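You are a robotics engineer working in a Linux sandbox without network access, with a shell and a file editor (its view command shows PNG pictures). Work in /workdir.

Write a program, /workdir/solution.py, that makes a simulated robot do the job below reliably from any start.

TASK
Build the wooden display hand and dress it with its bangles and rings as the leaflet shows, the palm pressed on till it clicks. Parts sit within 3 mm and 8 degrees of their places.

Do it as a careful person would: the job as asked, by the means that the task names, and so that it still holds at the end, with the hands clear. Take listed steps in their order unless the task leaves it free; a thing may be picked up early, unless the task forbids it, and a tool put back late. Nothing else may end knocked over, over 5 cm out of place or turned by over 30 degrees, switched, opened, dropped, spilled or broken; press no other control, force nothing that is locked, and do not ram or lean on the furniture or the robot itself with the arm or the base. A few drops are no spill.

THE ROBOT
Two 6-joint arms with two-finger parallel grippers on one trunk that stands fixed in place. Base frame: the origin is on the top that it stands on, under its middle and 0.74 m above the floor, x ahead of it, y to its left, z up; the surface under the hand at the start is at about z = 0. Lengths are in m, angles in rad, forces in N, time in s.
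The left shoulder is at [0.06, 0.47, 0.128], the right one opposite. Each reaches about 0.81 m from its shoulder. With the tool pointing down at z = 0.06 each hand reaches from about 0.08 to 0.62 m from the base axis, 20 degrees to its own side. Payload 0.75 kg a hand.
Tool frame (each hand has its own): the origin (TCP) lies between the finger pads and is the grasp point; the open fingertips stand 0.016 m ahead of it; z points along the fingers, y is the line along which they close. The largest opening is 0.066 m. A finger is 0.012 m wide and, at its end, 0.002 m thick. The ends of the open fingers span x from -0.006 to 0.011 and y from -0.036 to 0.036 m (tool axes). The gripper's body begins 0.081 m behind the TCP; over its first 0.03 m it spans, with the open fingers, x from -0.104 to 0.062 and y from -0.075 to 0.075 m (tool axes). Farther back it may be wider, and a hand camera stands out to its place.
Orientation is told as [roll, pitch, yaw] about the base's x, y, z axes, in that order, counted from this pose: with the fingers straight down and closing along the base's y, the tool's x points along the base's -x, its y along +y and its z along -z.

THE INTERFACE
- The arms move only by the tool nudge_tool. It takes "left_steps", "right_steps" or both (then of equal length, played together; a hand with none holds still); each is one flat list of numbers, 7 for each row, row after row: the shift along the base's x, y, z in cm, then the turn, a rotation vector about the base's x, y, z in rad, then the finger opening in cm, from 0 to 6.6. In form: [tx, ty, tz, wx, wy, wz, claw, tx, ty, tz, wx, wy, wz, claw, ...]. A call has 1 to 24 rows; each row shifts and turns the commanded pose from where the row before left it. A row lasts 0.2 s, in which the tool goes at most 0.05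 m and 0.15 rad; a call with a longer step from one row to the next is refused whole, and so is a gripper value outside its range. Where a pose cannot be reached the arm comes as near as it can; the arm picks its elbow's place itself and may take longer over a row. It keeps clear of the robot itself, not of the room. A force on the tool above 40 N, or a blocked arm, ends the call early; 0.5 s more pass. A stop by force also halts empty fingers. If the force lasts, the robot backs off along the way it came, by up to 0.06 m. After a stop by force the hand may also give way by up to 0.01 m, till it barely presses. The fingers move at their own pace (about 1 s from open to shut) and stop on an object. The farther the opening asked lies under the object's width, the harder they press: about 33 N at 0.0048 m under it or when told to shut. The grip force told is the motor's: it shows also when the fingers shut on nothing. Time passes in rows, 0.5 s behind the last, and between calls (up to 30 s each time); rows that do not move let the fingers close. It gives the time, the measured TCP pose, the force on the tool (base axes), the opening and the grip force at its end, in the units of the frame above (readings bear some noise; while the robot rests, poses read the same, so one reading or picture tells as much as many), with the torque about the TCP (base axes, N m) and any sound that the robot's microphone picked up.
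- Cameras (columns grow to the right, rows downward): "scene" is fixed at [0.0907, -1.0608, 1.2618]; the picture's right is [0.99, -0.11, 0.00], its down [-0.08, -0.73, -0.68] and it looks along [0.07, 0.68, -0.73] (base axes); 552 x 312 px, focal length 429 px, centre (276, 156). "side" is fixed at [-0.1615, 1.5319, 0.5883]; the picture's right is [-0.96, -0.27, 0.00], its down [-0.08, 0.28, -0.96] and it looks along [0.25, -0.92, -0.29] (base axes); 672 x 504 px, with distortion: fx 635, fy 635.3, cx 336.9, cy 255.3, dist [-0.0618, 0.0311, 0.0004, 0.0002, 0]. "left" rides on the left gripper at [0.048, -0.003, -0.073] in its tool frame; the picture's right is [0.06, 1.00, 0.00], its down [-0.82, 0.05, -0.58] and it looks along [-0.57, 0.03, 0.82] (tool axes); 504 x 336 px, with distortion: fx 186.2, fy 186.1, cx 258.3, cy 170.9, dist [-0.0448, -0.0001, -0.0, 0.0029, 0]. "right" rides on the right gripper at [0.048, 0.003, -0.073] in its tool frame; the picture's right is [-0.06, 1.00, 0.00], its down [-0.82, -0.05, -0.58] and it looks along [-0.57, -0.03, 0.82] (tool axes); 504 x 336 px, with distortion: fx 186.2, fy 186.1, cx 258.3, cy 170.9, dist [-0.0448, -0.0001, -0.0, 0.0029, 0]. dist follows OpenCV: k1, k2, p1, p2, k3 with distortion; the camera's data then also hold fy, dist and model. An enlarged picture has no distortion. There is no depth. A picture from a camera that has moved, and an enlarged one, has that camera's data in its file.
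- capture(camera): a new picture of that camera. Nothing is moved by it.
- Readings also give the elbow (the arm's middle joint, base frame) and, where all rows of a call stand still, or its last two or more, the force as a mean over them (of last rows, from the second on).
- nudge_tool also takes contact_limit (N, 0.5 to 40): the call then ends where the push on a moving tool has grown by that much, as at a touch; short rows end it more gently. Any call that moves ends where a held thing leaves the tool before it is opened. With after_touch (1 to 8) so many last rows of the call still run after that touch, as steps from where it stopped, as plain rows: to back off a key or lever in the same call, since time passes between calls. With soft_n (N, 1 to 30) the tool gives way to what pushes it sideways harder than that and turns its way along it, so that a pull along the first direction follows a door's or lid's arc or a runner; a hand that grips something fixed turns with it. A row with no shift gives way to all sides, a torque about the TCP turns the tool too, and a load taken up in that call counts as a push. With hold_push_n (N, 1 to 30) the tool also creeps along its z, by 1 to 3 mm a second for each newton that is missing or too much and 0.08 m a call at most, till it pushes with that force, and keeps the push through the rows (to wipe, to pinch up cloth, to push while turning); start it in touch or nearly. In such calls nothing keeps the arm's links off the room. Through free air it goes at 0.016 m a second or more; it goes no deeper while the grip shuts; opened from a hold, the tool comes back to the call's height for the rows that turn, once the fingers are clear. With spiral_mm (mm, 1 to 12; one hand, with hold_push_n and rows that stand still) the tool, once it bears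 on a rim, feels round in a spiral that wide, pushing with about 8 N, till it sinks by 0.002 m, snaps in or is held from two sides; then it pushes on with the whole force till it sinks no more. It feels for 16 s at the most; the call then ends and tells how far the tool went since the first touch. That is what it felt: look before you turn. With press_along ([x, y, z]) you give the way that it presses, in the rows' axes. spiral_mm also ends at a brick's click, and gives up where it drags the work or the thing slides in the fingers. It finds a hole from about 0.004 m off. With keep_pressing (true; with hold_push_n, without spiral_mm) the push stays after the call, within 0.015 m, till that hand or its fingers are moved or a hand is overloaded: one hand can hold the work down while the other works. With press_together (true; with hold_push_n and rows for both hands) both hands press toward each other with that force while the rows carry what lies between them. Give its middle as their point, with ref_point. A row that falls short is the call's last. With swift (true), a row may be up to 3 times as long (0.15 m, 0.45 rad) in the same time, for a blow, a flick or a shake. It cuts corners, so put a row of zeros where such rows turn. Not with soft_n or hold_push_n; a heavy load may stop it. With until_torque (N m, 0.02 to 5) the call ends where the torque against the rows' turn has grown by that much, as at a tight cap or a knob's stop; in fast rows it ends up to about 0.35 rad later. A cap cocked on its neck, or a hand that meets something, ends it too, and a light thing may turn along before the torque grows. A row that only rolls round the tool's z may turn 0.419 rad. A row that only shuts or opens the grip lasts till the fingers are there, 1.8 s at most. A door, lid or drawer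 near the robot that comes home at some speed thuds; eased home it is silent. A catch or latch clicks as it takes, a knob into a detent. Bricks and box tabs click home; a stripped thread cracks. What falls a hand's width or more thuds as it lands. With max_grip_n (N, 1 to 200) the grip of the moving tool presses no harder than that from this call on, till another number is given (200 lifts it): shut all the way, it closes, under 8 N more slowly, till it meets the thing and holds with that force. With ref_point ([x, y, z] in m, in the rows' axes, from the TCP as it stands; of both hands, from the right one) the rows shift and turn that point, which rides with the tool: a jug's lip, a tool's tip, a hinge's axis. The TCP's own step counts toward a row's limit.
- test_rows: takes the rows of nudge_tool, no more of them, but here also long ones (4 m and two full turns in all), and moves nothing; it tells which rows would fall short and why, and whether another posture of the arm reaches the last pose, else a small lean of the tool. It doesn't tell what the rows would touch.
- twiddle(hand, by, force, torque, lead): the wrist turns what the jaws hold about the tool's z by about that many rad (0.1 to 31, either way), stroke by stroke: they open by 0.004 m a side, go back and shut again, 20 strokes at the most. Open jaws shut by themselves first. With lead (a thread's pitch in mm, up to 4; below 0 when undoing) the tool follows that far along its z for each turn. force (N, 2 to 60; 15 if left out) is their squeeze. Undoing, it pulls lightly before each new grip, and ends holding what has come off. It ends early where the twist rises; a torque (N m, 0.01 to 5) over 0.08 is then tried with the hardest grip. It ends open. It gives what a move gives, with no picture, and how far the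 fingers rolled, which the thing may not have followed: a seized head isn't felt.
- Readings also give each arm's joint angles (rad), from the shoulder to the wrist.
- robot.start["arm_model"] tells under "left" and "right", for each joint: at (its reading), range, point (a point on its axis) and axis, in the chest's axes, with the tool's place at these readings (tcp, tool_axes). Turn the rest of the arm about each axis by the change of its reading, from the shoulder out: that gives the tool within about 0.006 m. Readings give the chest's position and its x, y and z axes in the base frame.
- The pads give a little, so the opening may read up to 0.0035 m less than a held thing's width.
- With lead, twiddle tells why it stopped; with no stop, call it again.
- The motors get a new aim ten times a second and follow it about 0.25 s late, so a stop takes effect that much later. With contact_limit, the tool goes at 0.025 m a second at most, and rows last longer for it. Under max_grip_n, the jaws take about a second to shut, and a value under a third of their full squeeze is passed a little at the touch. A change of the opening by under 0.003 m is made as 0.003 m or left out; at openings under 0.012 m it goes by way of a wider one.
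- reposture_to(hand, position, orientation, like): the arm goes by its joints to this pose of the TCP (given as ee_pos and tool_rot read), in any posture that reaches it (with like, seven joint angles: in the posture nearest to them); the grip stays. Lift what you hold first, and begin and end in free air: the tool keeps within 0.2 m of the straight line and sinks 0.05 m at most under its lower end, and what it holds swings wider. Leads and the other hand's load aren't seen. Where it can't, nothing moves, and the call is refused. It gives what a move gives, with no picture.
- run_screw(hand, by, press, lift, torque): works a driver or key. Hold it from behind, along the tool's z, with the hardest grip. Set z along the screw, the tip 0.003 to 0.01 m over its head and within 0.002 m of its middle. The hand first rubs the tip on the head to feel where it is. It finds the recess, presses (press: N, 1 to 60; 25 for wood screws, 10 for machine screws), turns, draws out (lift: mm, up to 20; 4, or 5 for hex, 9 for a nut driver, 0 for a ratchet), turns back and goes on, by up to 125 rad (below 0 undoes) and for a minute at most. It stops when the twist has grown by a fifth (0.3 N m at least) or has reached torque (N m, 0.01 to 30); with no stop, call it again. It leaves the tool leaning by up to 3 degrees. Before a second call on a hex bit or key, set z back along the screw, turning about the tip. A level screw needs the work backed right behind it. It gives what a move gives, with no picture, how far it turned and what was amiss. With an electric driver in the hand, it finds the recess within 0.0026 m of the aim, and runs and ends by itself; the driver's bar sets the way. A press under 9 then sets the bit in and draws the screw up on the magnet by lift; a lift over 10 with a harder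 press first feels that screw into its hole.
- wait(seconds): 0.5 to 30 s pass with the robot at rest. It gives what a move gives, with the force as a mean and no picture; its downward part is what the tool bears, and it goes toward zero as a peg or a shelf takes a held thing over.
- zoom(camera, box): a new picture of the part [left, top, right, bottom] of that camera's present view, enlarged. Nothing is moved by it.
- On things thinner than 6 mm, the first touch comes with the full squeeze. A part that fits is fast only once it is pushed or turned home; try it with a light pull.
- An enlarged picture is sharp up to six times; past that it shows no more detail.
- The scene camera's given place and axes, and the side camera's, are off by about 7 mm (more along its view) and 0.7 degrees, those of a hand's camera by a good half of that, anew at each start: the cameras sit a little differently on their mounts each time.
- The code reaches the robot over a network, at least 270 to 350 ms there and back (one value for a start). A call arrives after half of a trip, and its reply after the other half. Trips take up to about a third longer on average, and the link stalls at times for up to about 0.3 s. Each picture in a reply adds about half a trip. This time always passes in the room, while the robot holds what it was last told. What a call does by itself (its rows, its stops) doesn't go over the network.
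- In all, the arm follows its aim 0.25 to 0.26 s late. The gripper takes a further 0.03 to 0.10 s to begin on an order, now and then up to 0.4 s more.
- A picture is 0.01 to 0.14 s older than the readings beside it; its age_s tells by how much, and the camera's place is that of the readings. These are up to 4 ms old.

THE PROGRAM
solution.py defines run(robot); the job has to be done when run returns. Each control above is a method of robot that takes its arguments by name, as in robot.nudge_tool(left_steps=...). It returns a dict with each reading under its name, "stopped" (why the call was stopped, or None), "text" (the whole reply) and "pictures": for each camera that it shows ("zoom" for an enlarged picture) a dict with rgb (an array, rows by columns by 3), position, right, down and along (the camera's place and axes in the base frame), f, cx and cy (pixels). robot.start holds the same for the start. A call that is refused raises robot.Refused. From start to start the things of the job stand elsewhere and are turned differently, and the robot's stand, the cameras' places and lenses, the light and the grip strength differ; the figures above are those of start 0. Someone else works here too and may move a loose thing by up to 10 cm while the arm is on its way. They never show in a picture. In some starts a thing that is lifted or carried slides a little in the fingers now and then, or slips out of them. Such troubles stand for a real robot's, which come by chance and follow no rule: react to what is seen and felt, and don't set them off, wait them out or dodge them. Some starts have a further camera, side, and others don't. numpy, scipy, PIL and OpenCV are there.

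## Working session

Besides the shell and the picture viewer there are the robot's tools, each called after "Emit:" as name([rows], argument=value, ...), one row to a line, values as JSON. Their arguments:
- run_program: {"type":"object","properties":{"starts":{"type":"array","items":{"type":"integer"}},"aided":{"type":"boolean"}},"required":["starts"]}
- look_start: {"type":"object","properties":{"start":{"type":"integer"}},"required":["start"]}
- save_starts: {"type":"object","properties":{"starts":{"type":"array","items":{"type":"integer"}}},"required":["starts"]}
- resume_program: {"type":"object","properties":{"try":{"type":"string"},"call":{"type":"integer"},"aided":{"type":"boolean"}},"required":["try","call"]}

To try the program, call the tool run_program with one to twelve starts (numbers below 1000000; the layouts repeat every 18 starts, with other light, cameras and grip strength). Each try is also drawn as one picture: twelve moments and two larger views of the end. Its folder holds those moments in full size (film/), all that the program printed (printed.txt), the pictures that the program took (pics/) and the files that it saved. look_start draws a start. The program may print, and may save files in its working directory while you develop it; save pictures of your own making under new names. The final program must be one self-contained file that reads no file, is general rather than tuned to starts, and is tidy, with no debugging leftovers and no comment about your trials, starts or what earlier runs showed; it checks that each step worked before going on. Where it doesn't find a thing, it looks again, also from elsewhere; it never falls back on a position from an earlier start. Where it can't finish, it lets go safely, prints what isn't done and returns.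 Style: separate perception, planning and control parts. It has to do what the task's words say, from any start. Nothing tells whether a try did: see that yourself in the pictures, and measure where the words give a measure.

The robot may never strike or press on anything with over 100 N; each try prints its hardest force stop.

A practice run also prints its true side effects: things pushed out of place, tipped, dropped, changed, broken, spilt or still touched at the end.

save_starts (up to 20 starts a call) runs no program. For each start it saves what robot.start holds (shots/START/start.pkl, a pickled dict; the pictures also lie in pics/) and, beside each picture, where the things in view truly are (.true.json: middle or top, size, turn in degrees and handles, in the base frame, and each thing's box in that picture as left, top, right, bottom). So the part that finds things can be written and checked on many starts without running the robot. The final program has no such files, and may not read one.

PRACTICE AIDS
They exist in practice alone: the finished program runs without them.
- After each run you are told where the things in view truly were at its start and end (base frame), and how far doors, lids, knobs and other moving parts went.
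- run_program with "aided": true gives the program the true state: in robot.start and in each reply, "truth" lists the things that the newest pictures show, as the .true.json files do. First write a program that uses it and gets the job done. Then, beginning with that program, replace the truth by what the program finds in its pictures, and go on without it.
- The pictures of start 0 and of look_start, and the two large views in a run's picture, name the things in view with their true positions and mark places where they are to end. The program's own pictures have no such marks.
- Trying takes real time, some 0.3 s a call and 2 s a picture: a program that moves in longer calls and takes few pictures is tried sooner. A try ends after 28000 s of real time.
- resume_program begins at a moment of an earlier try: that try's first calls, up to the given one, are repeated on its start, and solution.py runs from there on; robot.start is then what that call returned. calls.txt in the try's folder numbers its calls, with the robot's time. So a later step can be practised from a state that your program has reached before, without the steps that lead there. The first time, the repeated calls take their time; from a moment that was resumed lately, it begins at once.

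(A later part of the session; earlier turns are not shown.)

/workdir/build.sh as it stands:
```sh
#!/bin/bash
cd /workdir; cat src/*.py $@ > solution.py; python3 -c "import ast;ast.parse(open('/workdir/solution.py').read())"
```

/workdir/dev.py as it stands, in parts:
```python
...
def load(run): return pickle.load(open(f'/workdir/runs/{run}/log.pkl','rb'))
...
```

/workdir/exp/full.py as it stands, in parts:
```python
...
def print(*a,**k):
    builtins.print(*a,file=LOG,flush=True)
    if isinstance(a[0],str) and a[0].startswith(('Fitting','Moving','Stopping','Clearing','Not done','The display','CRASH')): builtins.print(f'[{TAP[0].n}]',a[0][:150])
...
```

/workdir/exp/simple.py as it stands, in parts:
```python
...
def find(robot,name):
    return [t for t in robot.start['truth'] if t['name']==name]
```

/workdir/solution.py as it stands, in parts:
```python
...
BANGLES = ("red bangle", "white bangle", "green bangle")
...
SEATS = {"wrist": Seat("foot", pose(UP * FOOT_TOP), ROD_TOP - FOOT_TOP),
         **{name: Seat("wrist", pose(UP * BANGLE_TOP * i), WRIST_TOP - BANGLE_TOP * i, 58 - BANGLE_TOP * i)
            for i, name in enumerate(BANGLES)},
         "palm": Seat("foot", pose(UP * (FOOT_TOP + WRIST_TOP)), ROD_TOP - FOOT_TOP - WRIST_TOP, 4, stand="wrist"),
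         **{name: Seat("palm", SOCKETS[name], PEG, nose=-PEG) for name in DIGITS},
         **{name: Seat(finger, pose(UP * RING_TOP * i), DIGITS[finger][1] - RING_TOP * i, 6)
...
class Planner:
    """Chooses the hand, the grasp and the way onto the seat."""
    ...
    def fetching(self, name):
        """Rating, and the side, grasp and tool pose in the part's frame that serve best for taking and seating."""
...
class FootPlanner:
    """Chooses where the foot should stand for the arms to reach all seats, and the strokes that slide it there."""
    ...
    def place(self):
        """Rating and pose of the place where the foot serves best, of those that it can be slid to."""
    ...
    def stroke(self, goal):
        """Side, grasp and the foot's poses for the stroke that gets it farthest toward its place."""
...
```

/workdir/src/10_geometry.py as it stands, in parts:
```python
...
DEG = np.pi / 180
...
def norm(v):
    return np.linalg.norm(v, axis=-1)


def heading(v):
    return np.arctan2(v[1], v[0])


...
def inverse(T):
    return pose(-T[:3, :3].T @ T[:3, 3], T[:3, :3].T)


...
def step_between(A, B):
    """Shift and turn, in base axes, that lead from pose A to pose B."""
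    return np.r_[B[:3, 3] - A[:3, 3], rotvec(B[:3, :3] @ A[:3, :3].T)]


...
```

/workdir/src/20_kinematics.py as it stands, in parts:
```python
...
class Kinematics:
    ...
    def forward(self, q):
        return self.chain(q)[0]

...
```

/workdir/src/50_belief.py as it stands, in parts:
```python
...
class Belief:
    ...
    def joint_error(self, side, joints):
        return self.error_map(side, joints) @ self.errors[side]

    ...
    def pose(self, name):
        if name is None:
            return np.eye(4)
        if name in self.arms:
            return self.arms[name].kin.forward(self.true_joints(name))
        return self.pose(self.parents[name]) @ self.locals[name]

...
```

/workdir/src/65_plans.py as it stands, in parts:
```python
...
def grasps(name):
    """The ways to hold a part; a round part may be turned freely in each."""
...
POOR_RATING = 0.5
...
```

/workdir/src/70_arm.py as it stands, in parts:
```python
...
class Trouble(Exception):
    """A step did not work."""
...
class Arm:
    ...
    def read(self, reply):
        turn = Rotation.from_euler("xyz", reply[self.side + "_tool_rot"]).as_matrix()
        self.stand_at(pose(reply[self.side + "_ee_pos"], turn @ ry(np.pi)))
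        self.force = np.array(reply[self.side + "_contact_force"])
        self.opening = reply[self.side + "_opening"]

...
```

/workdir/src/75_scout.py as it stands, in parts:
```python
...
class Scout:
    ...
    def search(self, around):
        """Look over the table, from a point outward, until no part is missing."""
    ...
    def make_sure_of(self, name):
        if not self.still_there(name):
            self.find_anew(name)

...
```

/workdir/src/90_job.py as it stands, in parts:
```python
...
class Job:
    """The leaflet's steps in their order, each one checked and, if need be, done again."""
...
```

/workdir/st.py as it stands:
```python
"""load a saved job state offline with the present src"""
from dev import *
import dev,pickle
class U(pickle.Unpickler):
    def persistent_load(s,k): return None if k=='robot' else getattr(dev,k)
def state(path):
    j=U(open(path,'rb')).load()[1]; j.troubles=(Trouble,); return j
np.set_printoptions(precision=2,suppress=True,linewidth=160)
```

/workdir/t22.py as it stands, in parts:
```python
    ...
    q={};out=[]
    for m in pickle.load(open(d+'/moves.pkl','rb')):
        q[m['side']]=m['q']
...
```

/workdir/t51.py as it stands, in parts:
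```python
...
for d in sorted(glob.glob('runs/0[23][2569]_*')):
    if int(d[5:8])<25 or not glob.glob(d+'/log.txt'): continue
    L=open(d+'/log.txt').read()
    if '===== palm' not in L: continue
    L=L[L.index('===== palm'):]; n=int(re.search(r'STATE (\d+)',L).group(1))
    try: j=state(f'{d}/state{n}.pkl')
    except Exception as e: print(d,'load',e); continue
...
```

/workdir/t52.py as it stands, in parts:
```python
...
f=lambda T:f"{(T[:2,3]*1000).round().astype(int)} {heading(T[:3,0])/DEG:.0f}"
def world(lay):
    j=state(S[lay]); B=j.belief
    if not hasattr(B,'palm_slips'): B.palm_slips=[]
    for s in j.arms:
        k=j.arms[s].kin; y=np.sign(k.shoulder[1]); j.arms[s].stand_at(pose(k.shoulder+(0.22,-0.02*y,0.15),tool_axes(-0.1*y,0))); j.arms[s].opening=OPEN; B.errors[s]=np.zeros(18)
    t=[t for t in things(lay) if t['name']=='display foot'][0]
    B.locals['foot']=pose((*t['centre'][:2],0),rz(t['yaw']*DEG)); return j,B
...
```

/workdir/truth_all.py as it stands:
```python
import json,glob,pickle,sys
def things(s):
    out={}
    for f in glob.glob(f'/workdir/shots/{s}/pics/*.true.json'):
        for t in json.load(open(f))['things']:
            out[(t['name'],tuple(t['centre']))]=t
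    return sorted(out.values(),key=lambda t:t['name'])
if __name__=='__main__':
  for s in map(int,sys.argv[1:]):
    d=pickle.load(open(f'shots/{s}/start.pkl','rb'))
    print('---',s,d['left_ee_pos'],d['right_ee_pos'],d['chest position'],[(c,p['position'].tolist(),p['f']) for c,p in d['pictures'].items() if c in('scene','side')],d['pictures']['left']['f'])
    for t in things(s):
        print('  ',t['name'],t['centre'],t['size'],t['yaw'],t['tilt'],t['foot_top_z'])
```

```bash
cd /workdir; diff -r src bak/src069; cat > t54.py <<'E'
"""which palm grasp variants were really used, and whether they held"""
from st import *
import glob,re
V=list(product((1,-1),(13,19,25),(0,10,20),(90,-90))); G=grasps('palm')
for d in sorted(glob.glob('runs/0[23][02569]_*')):
    if int(d[5:8])<25 or not glob.glob(d+'/log.txt') or not glob.glob(d+'/moves.pkl'): continue
    L=open(d+'/log.txt').read()
    if '===== palm' not in L: continue
    L=L[L.index('===== palm'):]; n=int(re.search(r'STATE (\d+)',L).group(1)); L=L[:L.find('DONE palm')]
    j=state(f'{d}/state{n}.pkl'); B=j.belief; M={m['n']:m for m in pickle.load(open(d+'/moves.pkl','rb'))}
    g=re.search(r'\[(\d+)\] \d+s (\w) \S*grasp\.grip .* op ([\d.]+)',L)
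    if not g: continue
    m=M[int(g.group(1))]; s=m['side']; T=j.arms[s].kin.forward(m['q']+B.joint_error(s,m['q'])); H=inverse(B.pose('palm'))@T
    e=[norm(step_between(H,x.pose)[3:])/DEG for x in G]; i=int(np.argmin(e))
    print(V[i],d[5:],'err %.1f'%e[i],'op',g.group(3),re.findall(r'Fitting the palm: (.{30})',L)[:2])
E
python3 t54.py | sort
```

```text
diff -r src/65_plans.py bak/src069/65_plans.py
73,74d72
< PALM_DROOP = 14 * DEG
< POOR_RATING = 0.5
136,143d133
<     def prospect(self, side, name, grasp, spare):
<         """Rating of a grasp for seating. The palm is held at its side, so it may droop in the jaws."""
<         rating = self.seating(side, name, grasp.pose, grasp.width, spare)[0]
<         if name != "palm" or not np.isfinite(rating):
<             return rating
<         drooped = stepped(grasp.pose, np.r_[np.zeros(5), -np.sign(grasp.pose[1, 2]) * PALM_DROOP])
<         return (rating + max(self.seating(side, name, drooped, grasp.width, 0.0)[0], -4)) / 2
< 
169c159
<                         rating += self.prospect(side, name, grasp, spare)
---
>                         rating += self.seating(side, name, grasp.pose, grasp.width, spare)[0]
diff -r src/90_job.py bak/src069/90_job.py
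106c106
<         if name == "palm" and planner.fetching(name)[0] < POOR_RATING:
---
>         if name == "palm" and not planner.fetching(name)[1]:
(1, 13, 0, -90) 025_start114 err 0.6 op 23.0 ['the right arm was stopped: sto']
(1, 13, 0, -90) 025_start119 err 0.8 op 22.8 []
(1, 13, 0, -90) 029_start125 err 0.7 op 22.8 []
(1, 13, 0, -90) 032_start6005 err 1.1 op 22.8 []
(1, 13, 10, -90) 025_start108 err 0.9 op 22.7 []
(1, 13, 10, -90) 025_start111 err 1.1 op 22.8 []
(1, 13, 10, -90) 025_start118 err 1.0 op 22.8 []
(1, 13, 10, -90) 026_start120 err 0.3 op 22.9 []
(1, 13, 10, -90) 026_start122 err 1.2 op 22.4 []
(1, 13, 10, -90) 026_start125 err 4.7 op 0.0 ['the jaws did not close on the ', 'the jaws did not close on the ']
(1, 13, 10, -90) 026_start136 err 0.4 op 22.7 []
(1, 13, 10, -90) 029_start126 err 1.2 op 22.6 []
(1, 13, 10, -90) 032_start161 err 0.6 op 22.7 []
(1, 13, 10, 90) 025_start110 err 0.9 op 22.7 []
(1, 13, 10, 90) 025_start113 err 5.8 op 22.8 []
(1, 13, 10, 90) 025_start115 err 1.0 op 22.0 []
(1, 13, 10, 90) 026_start134 err 1.0 op 22.1 []
(1, 13, 10, 90) 029_start130 err 0.8 op 22.8 []
(1, 13, 10, 90) 029_start134 err 0.1 op 22.1 ['the right arm was stopped in r', 'the right arm was stopped in r']
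(1, 13, 10, 90) 032_start152 err 0.5 op 22.6 []
(1, 13, 20, -90) 032_start148 err 2.2 op 22.6 []
(1, 19, 0, -90) 026_start124 err 0.4 op 21.8 []
(1, 19, 0, -90) 032_start4003 err 1.1 op 21.6 []
(1, 19, 10, -90) 032_start154 err 1.6 op 22.0 []
(1, 19, 10, -90) 032_start158 err 1.5 op 21.9 []
(1, 19, 10, -90) 032_start2001 err 0.5 op 21.6 []
(1, 19, 10, -90) 032_start3002 err 0.9 op 21.8 []
(1, 19, 10, -90) 032_start7006 err 0.3 op 22.0 []
(1, 19, 10, 90) 026_start127 err 11.1 op 22.1 []
(1, 19, 10, 90) 026_start130 err 0.9 op 22.3 []
(1, 19, 10, 90) 032_start145 err 10.2 op 21.7 ['the right arm was stopped in r']
```

```bash
cd /workdir
cat > t55.py <<'E'
import sys; sys.argv=sys.argv[:1]
from t52 import *
for lay in sorted(S):
    j,B=world(lay); P=Planner(B); rs=[]
    for n in ('wrist',*BANGLES,'palm'):
        rs.append(P.fetching(n)[0])
        if n!='palm': B.locals[n],B.parents[n]=SEATS[n].pose,SEATS[n].bearer
    out=''
    if rs[-1]<POOR_RATING:
        fp=FootPlanner(B); r,g=fp.place(); st=fp.stroke(g); out=f"-> {f(g)} "+(f"{st[0]} z {st[1].pose[2,3]*1e3:.0f} to {f(st[3])}" if st else 'NO STROKE')
    print(lay,f(B.pose('foot')),np.array(rs).round(1),out,flush=True)
E
OMP_NUM_THREADS=1 python3 t55.py
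```

```text
0 [314  21] 60 [2.9 2.7 2.7 2.6 0.7] 
1 [351  36] 15 [2.9 2.6 2.6 2.7 0.5] -> [351  36] 60 right z 114 to [351  36] 60
2 [ 250 -135] 120 [2.7 2.6 2.5 2.5 0.1] -> [240 -80] 75 right z 114 to [240 -80] 75
3 [137  81] -85 [2.8 2.6 2.7 2.6 0.1] -> [160  80] -175 left z 114 to [160  80] -175
4 [284 135] 26 [ 2.7  2.4  2.5  2.4 -inf] -> [240  40] -169 left z 114 to [240  40] -169
5 [185 -65] 97 [2.9 2.6 2.6 2.7 1.7] 
6 [185 -31] -89 [ 2.1  2.6  2.7  2.8 -inf] -> [200  80] -179 left z 114 to [200  80] -179
7 [186 -62] -91 [ 2.9  2.6  2.8  2.6 -inf] -> [160   0] -151 left z 114 to [160   0] -151
8 [272 -22] 114 [2.9 2.6 2.6 2.7 1.1] 
9 [442  -6] 18 [ 2.6  2.3  2.5  2.5 -inf] -> [440   0] 93 right z 114 to [440   0] 93
10 [251 -80] -135 [ 2.9  2.6  2.6  2.7 -0.8] -> [200   0] 165 right z 114 to [200   0] 165
11 [404 -96] -102 [ 2.7  2.6  2.6  2.6 -inf] -> [320 -40] 153 right z 114 to [320 -40] 153
12 [386  25] 146 [2.7 2.3 2.2 2.4 2. ] 
13 [ 219 -151] 1 [ 2.9  2.6  2.7  2.6 -inf] -> [280 -40] 166 right z 114 to [280 -40] 166
14 [222 -59] -165 [2.9 2.6 2.6 2.7 1.9] 
15 [156  36] 7 [ 2.9  2.6  2.6  2.7 -inf] -> [240  40] -173 left z 114 to [240  40] -173
16 [396 -50] 14 [ 2.8  2.6  2.6  2.6 -inf] -> [280 -80] 149 right z 114 to [280 -80] 149
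17 [354  35] -96 [ 2.9  2.6  2.3  2.7 -inf] -> [320  40] 84 left z 114 to [328  39] 39
```

```bash
cd /workdir && cat > exp/latefoot.py <<'E'
_stand=Job.stand_foot; _mount2=Job.mount
def _sf(self):
    f=lambda T:f"{(T[:2,3]*1e3).round()} {heading(T[:3,0])/DEG:.0f}"
    if not self.done: self.scout.make_sure_of('foot'); return
    print('Moving LOADED from '+f(self.belief.pose('foot'))); _stand(self)
    print('Moving LOADED done '+f(self.belief.pose('foot'))+' rating %.1f'%self.work.planner.fetching('palm')[0])
def _m2(self,name):
    _mount2(self,name)
    if name=='palm': raise Trouble('end of test')
Job.stand_foot=_sf; Job.mount=_m2
E
./build.sh exp/rig.py exp/full.py exp/latefoot.py && echo built
```

```text
built
```

Emit:
run_program(starts=[2,3,10,15], aided=true)

```text
start 2: the program ran to its end; ended at 453 s after 277 calls; force stops 0; side effects: none; picture: runs/070_start2/film.png
truly, at the start (base frame, m): display foot middle [0.25, -0.135, 0.06], turned 120.0 degrees; wooden wrist middle [0.421, 0.023, 0.038], turned -9.0 degrees; resin bangle middle [0.271, -0.339, 0.008], turned 88.0 degrees; resin bangle middle [0.152, -0.315, 0.008], turned 41.0 degrees; resin bangle middle [0.24, -0.496, 0.008], turned -83.0 degrees; wooden thumb middle [0.333, -0.008, 0.032], turned 85.0 degrees; medium wooden finger middle [0.241, 0.212, 0.049], turned -82.0 degrees; long wooden finger middle [0.253, 0.127, 0.056], turned -82.0 degrees; medium wooden finger middle [0.265, 0.041, 0.049], turned -82.0 degrees; short wooden finger middle [0.247, 0.169, 0.041], turned -82.0 degrees; band ring middle [0.195, 0.118, 0.023], turned -82.0 degrees; band ring middle [0.204, 0.049, 0.023], turned -82.0 degrees; band ring middle [0.185, 0.188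, 0.023], turned -82.0 degrees; wooden palm middle [0.535, -0.2, 0.015], turned 92.0 degrees; peg board middle [0.22, 0.122, 0.012], turned -82.0 degrees; leaflet middle [0.616, 0.178, 0.133], turned -97.0 degrees
truly, at the end (base frame, m): display foot middle [0.243, -0.083, 0.06], turned 74.0 degrees; wooden wrist middle [0.244, -0.083, 0.058], turned -99.0 degrees; resin bangle middle [0.244, -0.082, 0.028], turned 142.0 degrees; resin bangle middle [0.244, -0.083, 0.043], turned 98.0 degrees; resin bangle middle [0.245, -0.083, 0.058], turned 47.0 degrees; wooden thumb middle [0.333, -0.008, 0.032], turned 85.0 degrees; medium wooden finger middle [0.241, 0.212, 0.049], turned -82.0 degrees; long wooden finger middle [0.253, 0.127, 0.056], turned -82.0 degrees; medium wooden finger middle [0.265, 0.041, 0.049], turned -82.0 degrees; short wooden finger middle [0.247, 0.169, 0.041], turned -82.0 degrees; band ring middle [0.195, 0.118, 0.023], turned -82.0 degrees; band ring middle [0.204, 0.049, 0.023], turned -82.0 degrees; band ring middle [0.185, 0.188, 0.023], turned -82.0 degrees; wooden palm middle [0.239, -0.096, 0.141], turned 72.0 degrees; peg board middle [0.22, 0.122, 0.012], turned -82.0 degrees
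[189] Moving LOADED from [ 256. -135.] 120
[228] Moving LOADED done [249. -84.] 74 rating 1.8
[275] Stopping: end of test.
[277] Not done: thumb, index, middle, third, little, gold ring, silver ring, blue ring.

start 3: the program ran to its end; ended at 479 s after 296 calls; force stops 0; side effects: none; picture: runs/070_start3/film.png
truly, at the start (base frame, m): display foot middle [0.137, 0.081, 0.06], turned -85.0 degrees; wooden wrist middle [0.009, -0.197, 0.038], turned -32.0 degrees; resin bangle middle [0.122, -0.268, 0.008], turned 136.0 degrees; resin bangle middle [0.294, 0.079, 0.008], turned 52.0 degrees; resin bangle middle [0.248, -0.265, 0.008], turned -51.0 degrees; wooden thumb middle [0.0, 0.23, 0.032], turned 144.0 degrees; medium wooden finger middle [0.325, 0.372, 0.049], turned -119.0 degrees; long wooden finger middle [0.284, 0.297, 0.056], turned -119.0 degrees; medium wooden finger middle [0.243, 0.221, 0.049], turned -119.0 degrees; short wooden finger middle [0.305, 0.334, 0.041], turned -119.0 degrees; band ring middle [0.232, 0.325, 0.023], turned -119.0 degrees; band ring middle [0.199, 0.264, 0.023], turned -119.0 degrees; band ring middle [0.266, 0.386, 0.023], turned -119.0 degrees; wooden palm middle [0.14, -0.067, 0.015], turned 163.0 degrees; peg board middle [0.255, 0.313, 0.012], turned -119.0 degrees; necklace case middle [0.56, -0.39, 0.053], turned -87.0 degrees
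truly, at the end (base frame, m): display foot middle [0.137, 0.081, 0.06], turned -85.0 degrees; wooden wrist middle [0.137, 0.081, 0.058], turned -54.0 degrees; resin bangle middle [0.139, 0.081, 0.028], turned 173.0 degrees; resin bangle middle [0.138, 0.082, 0.043], turned 42.0 degrees; resin bangle middle [0.137, 0.082, 0.058], turned -32.0 degrees; wooden thumb middle [0.0, 0.23, 0.032], turned 144.0 degrees; medium wooden finger middle [0.325, 0.372, 0.049], turned -119.0 degrees; long wooden finger middle [0.284, 0.297, 0.056], turned -119.0 degrees; medium wooden finger middle [0.243, 0.221, 0.049], turned -119.0 degrees; short wooden finger middle [0.305, 0.334, 0.041], turned -119.0 degrees; band ring middle [0.232, 0.325, 0.023], turned -119.0 degrees; band ring middle [0.199, 0.264, 0.023], turned -119.0 degrees; band ring middle [0.266, 0.386, 0.023], turned -119.0 degrees; wooden palm middle [0.136, 0.095, 0.141], turned -85.0 degrees; peg board middle [0.255, 0.313, 0.012], turned -119.0 degrees; leaflet middle [0.501, 0.254, 0.133], turned -99.0 degrees
[110] Fitting the red bangle: the red bangle is not where it was.
[294] Stopping: end of test.
[296] Not done: thumb, index, middle, third, little, gold ring, silver ring, blue ring.

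start 10: the program ran to its end; ended at 461 s after 289 calls; force stops 0; side effects: none; picture: runs/070_start10/film.png
truly, at the start (base frame, m): display foot middle [0.251, -0.08, 0.06], turned -135.0 degrees; wooden wrist middle [0.286, -0.235, 0.038], turned -128.0 degrees; resin bangle middle [0.192, -0.26, 0.008], turned -171.0 degrees; resin bangle middle [0.089, -0.322, 0.008], turned 12.0 degrees; resin bangle middle [0.472, -0.236, 0.008], turned 11.0 degrees; wooden thumb middle [0.287, 0.093, 0.032], turned -119.0 degrees; medium wooden finger middle [0.207, 0.265, 0.049], turned -125.0 degrees; long wooden finger middle [0.157, 0.194, 0.056], turned -125.0 degrees; medium wooden finger middle [0.108, 0.123, 0.049], turned -125.0 degrees; short wooden finger middle [0.182, 0.229, 0.041], turned -125.0 degrees; band ring middle [0.109, 0.228, 0.023], turned -125.0 degrees; band ring middle [0.069, 0.17, 0.023], turned -125.0 degrees; band ring middle [0.149, 0.285, 0.023], turned -125.0 degrees; wooden palm middle [0.263, -0.387, 0.015], turned -159.0 degrees; leaflet middle [0.527, 0.105, 0.133], turned -83.0 degrees; peg board middle [0.13, 0.213, 0.012], turned -125.0 degrees
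truly, at the end (base frame, m): display foot middle [0.198, 0.003, 0.06], turned 165.0 degrees; wooden wrist middle [0.198, 0.003, 0.058], turned -174.0 degrees; resin bangle middle [0.198, 0.004, 0.028], turned 87.0 degrees; resin bangle middle [0.198, 0.004, 0.043], turned 177.0 degrees; resin bangle middle [0.199, 0.004, 0.058], turned -49.0 degrees; wooden thumb middle [0.287, 0.093, 0.032], turned -119.0 degrees; medium wooden finger middle [0.207, 0.265, 0.049], turned -125.0 degrees; long wooden finger middle [0.157, 0.194, 0.056], turned -125.0 degrees; medium wooden finger middle [0.108, 0.123, 0.049], turned -125.0 degrees; short wooden finger middle [0.182, 0.229, 0.041], turned -125.0 degrees; band ring middle [0.109, 0.228, 0.023], turned -125.0 degrees; band ring middle [0.069, 0.17, 0.023], turned -125.0 degrees; band ring middle [0.149, 0.285, 0.023], turned -125.0 degrees; wooden palm middle [0.212, 0.0, 0.141], turned 165.0 degrees; peg board middle [0.13, 0.213, 0.012], turned -125.0 degrees; necklace case middle [0.61, -0.49, 0.053], turned -87.0 degrees
[196] Moving LOADED from [254. -82.] -134
[232] Moving LOADED done [197.   1.] 165 rating 2.2
[287] Stopping: end of test.
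[289] Not done: thumb, index, middle, third, little, gold ring, silver ring, blue ring.

start 15: the program ran to its end; ended at 551 s after 349 calls; force stops 0; side effects: none; picture: runs/070_start15/film.png
truly, at the start (base frame, m): display foot middle [0.156, 0.036, 0.06], turned 7.0 degrees; wooden wrist middle [0.285, 0.17, 0.038], turned -175.0 degrees; resin bangle middle [0.174, -0.244, 0.008], turned 64.0 degrees; resin bangle middle [0.359, 0.009, 0.008], turned -169.0 degrees; resin bangle middle [0.433, -0.194, 0.008], turned -103.0 degrees; wooden thumb middle [0.311, 0.406, 0.032], turned 49.0 degrees; medium wooden finger middle [0.198, 0.351, 0.049], turned -87.0 degrees; long wooden finger middle [0.203, 0.265, 0.056], turned -87.0 degrees; medium wooden finger middle [0.207, 0.18, 0.049], turned -87.0 degrees; short wooden finger middle [0.2, 0.308, 0.041], turned -87.0 degrees; band ring middle [0.144, 0.262, 0.023], turned -87.0 degrees; band ring middle [0.147, 0.192, 0.023], turned -87.0 degrees; band ring middle [0.14, 0.332, 0.023], turned -87.0 degrees; wooden palm middle [0.298, -0.152, 0.015], turned 92.0 degrees; necklace case middle [0.56, -0.44, 0.053], turned -87.0 degrees; necklace case middle [0.56, -0.44, 0.018], turned -94.0 degrees
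truly, at the end (base frame, m): display foot middle [0.229, 0.046, 0.06], turned -173.0 degrees; wooden wrist middle [0.229, 0.045, 0.058], turned -33.0 degrees; resin bangle middle [0.23, 0.045, 0.028], turned 160.0 degrees; resin bangle middle [0.23, 0.046, 0.043], turned 55.0 degrees; resin bangle middle [0.229, 0.045, 0.058], turned 73.0 degrees; wooden thumb middle [0.311, 0.406, 0.032], turned 49.0 degrees; medium wooden finger middle [0.198, 0.351, 0.049], turned -87.0 degrees; long wooden finger middle [0.203, 0.265, 0.056], turned -87.0 degrees; medium wooden finger middle [0.207, 0.18, 0.049], turned -87.0 degrees; short wooden finger middle [0.2, 0.308, 0.041], turned -87.0 degrees; band ring middle [0.144, 0.262, 0.023], turned -87.0 degrees; band ring middle [0.147, 0.192, 0.023], turned -87.0 degrees; band ring middle [0.14, 0.332, 0.023], turned -87.0 degrees; wooden palm middle [0.243, 0.047, 0.141], turned -174.0 degrees; leaflet middle [0.508, 0.328, 0.133], turned -97.0 degrees; peg board middle [0.169, 0.264, 0.012], turned -87.0 degrees
[203] Moving LOADED from [166.  34.] 7
[262] Moving LOADED done [240.  43.] -174 rating 2.2
[347] Stopping: end of test.
[349] Not done: thumb, index, middle, third, little, gold ring, silver ring, blue ring.
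```

```bash
cd /workdir && ./build.sh && cp solution.py bak/solution071.py && rm -rf bak/src071 && cp -r src bak/src071 && awk 'length>120' solution.py | wc -l; grep -nE "open\(|pickle|truth|/workdir" solution.py; python3 -m pyflakes solution.py 2>&1 | head
```

```text
0
python3.13: No module named pyflakes
```

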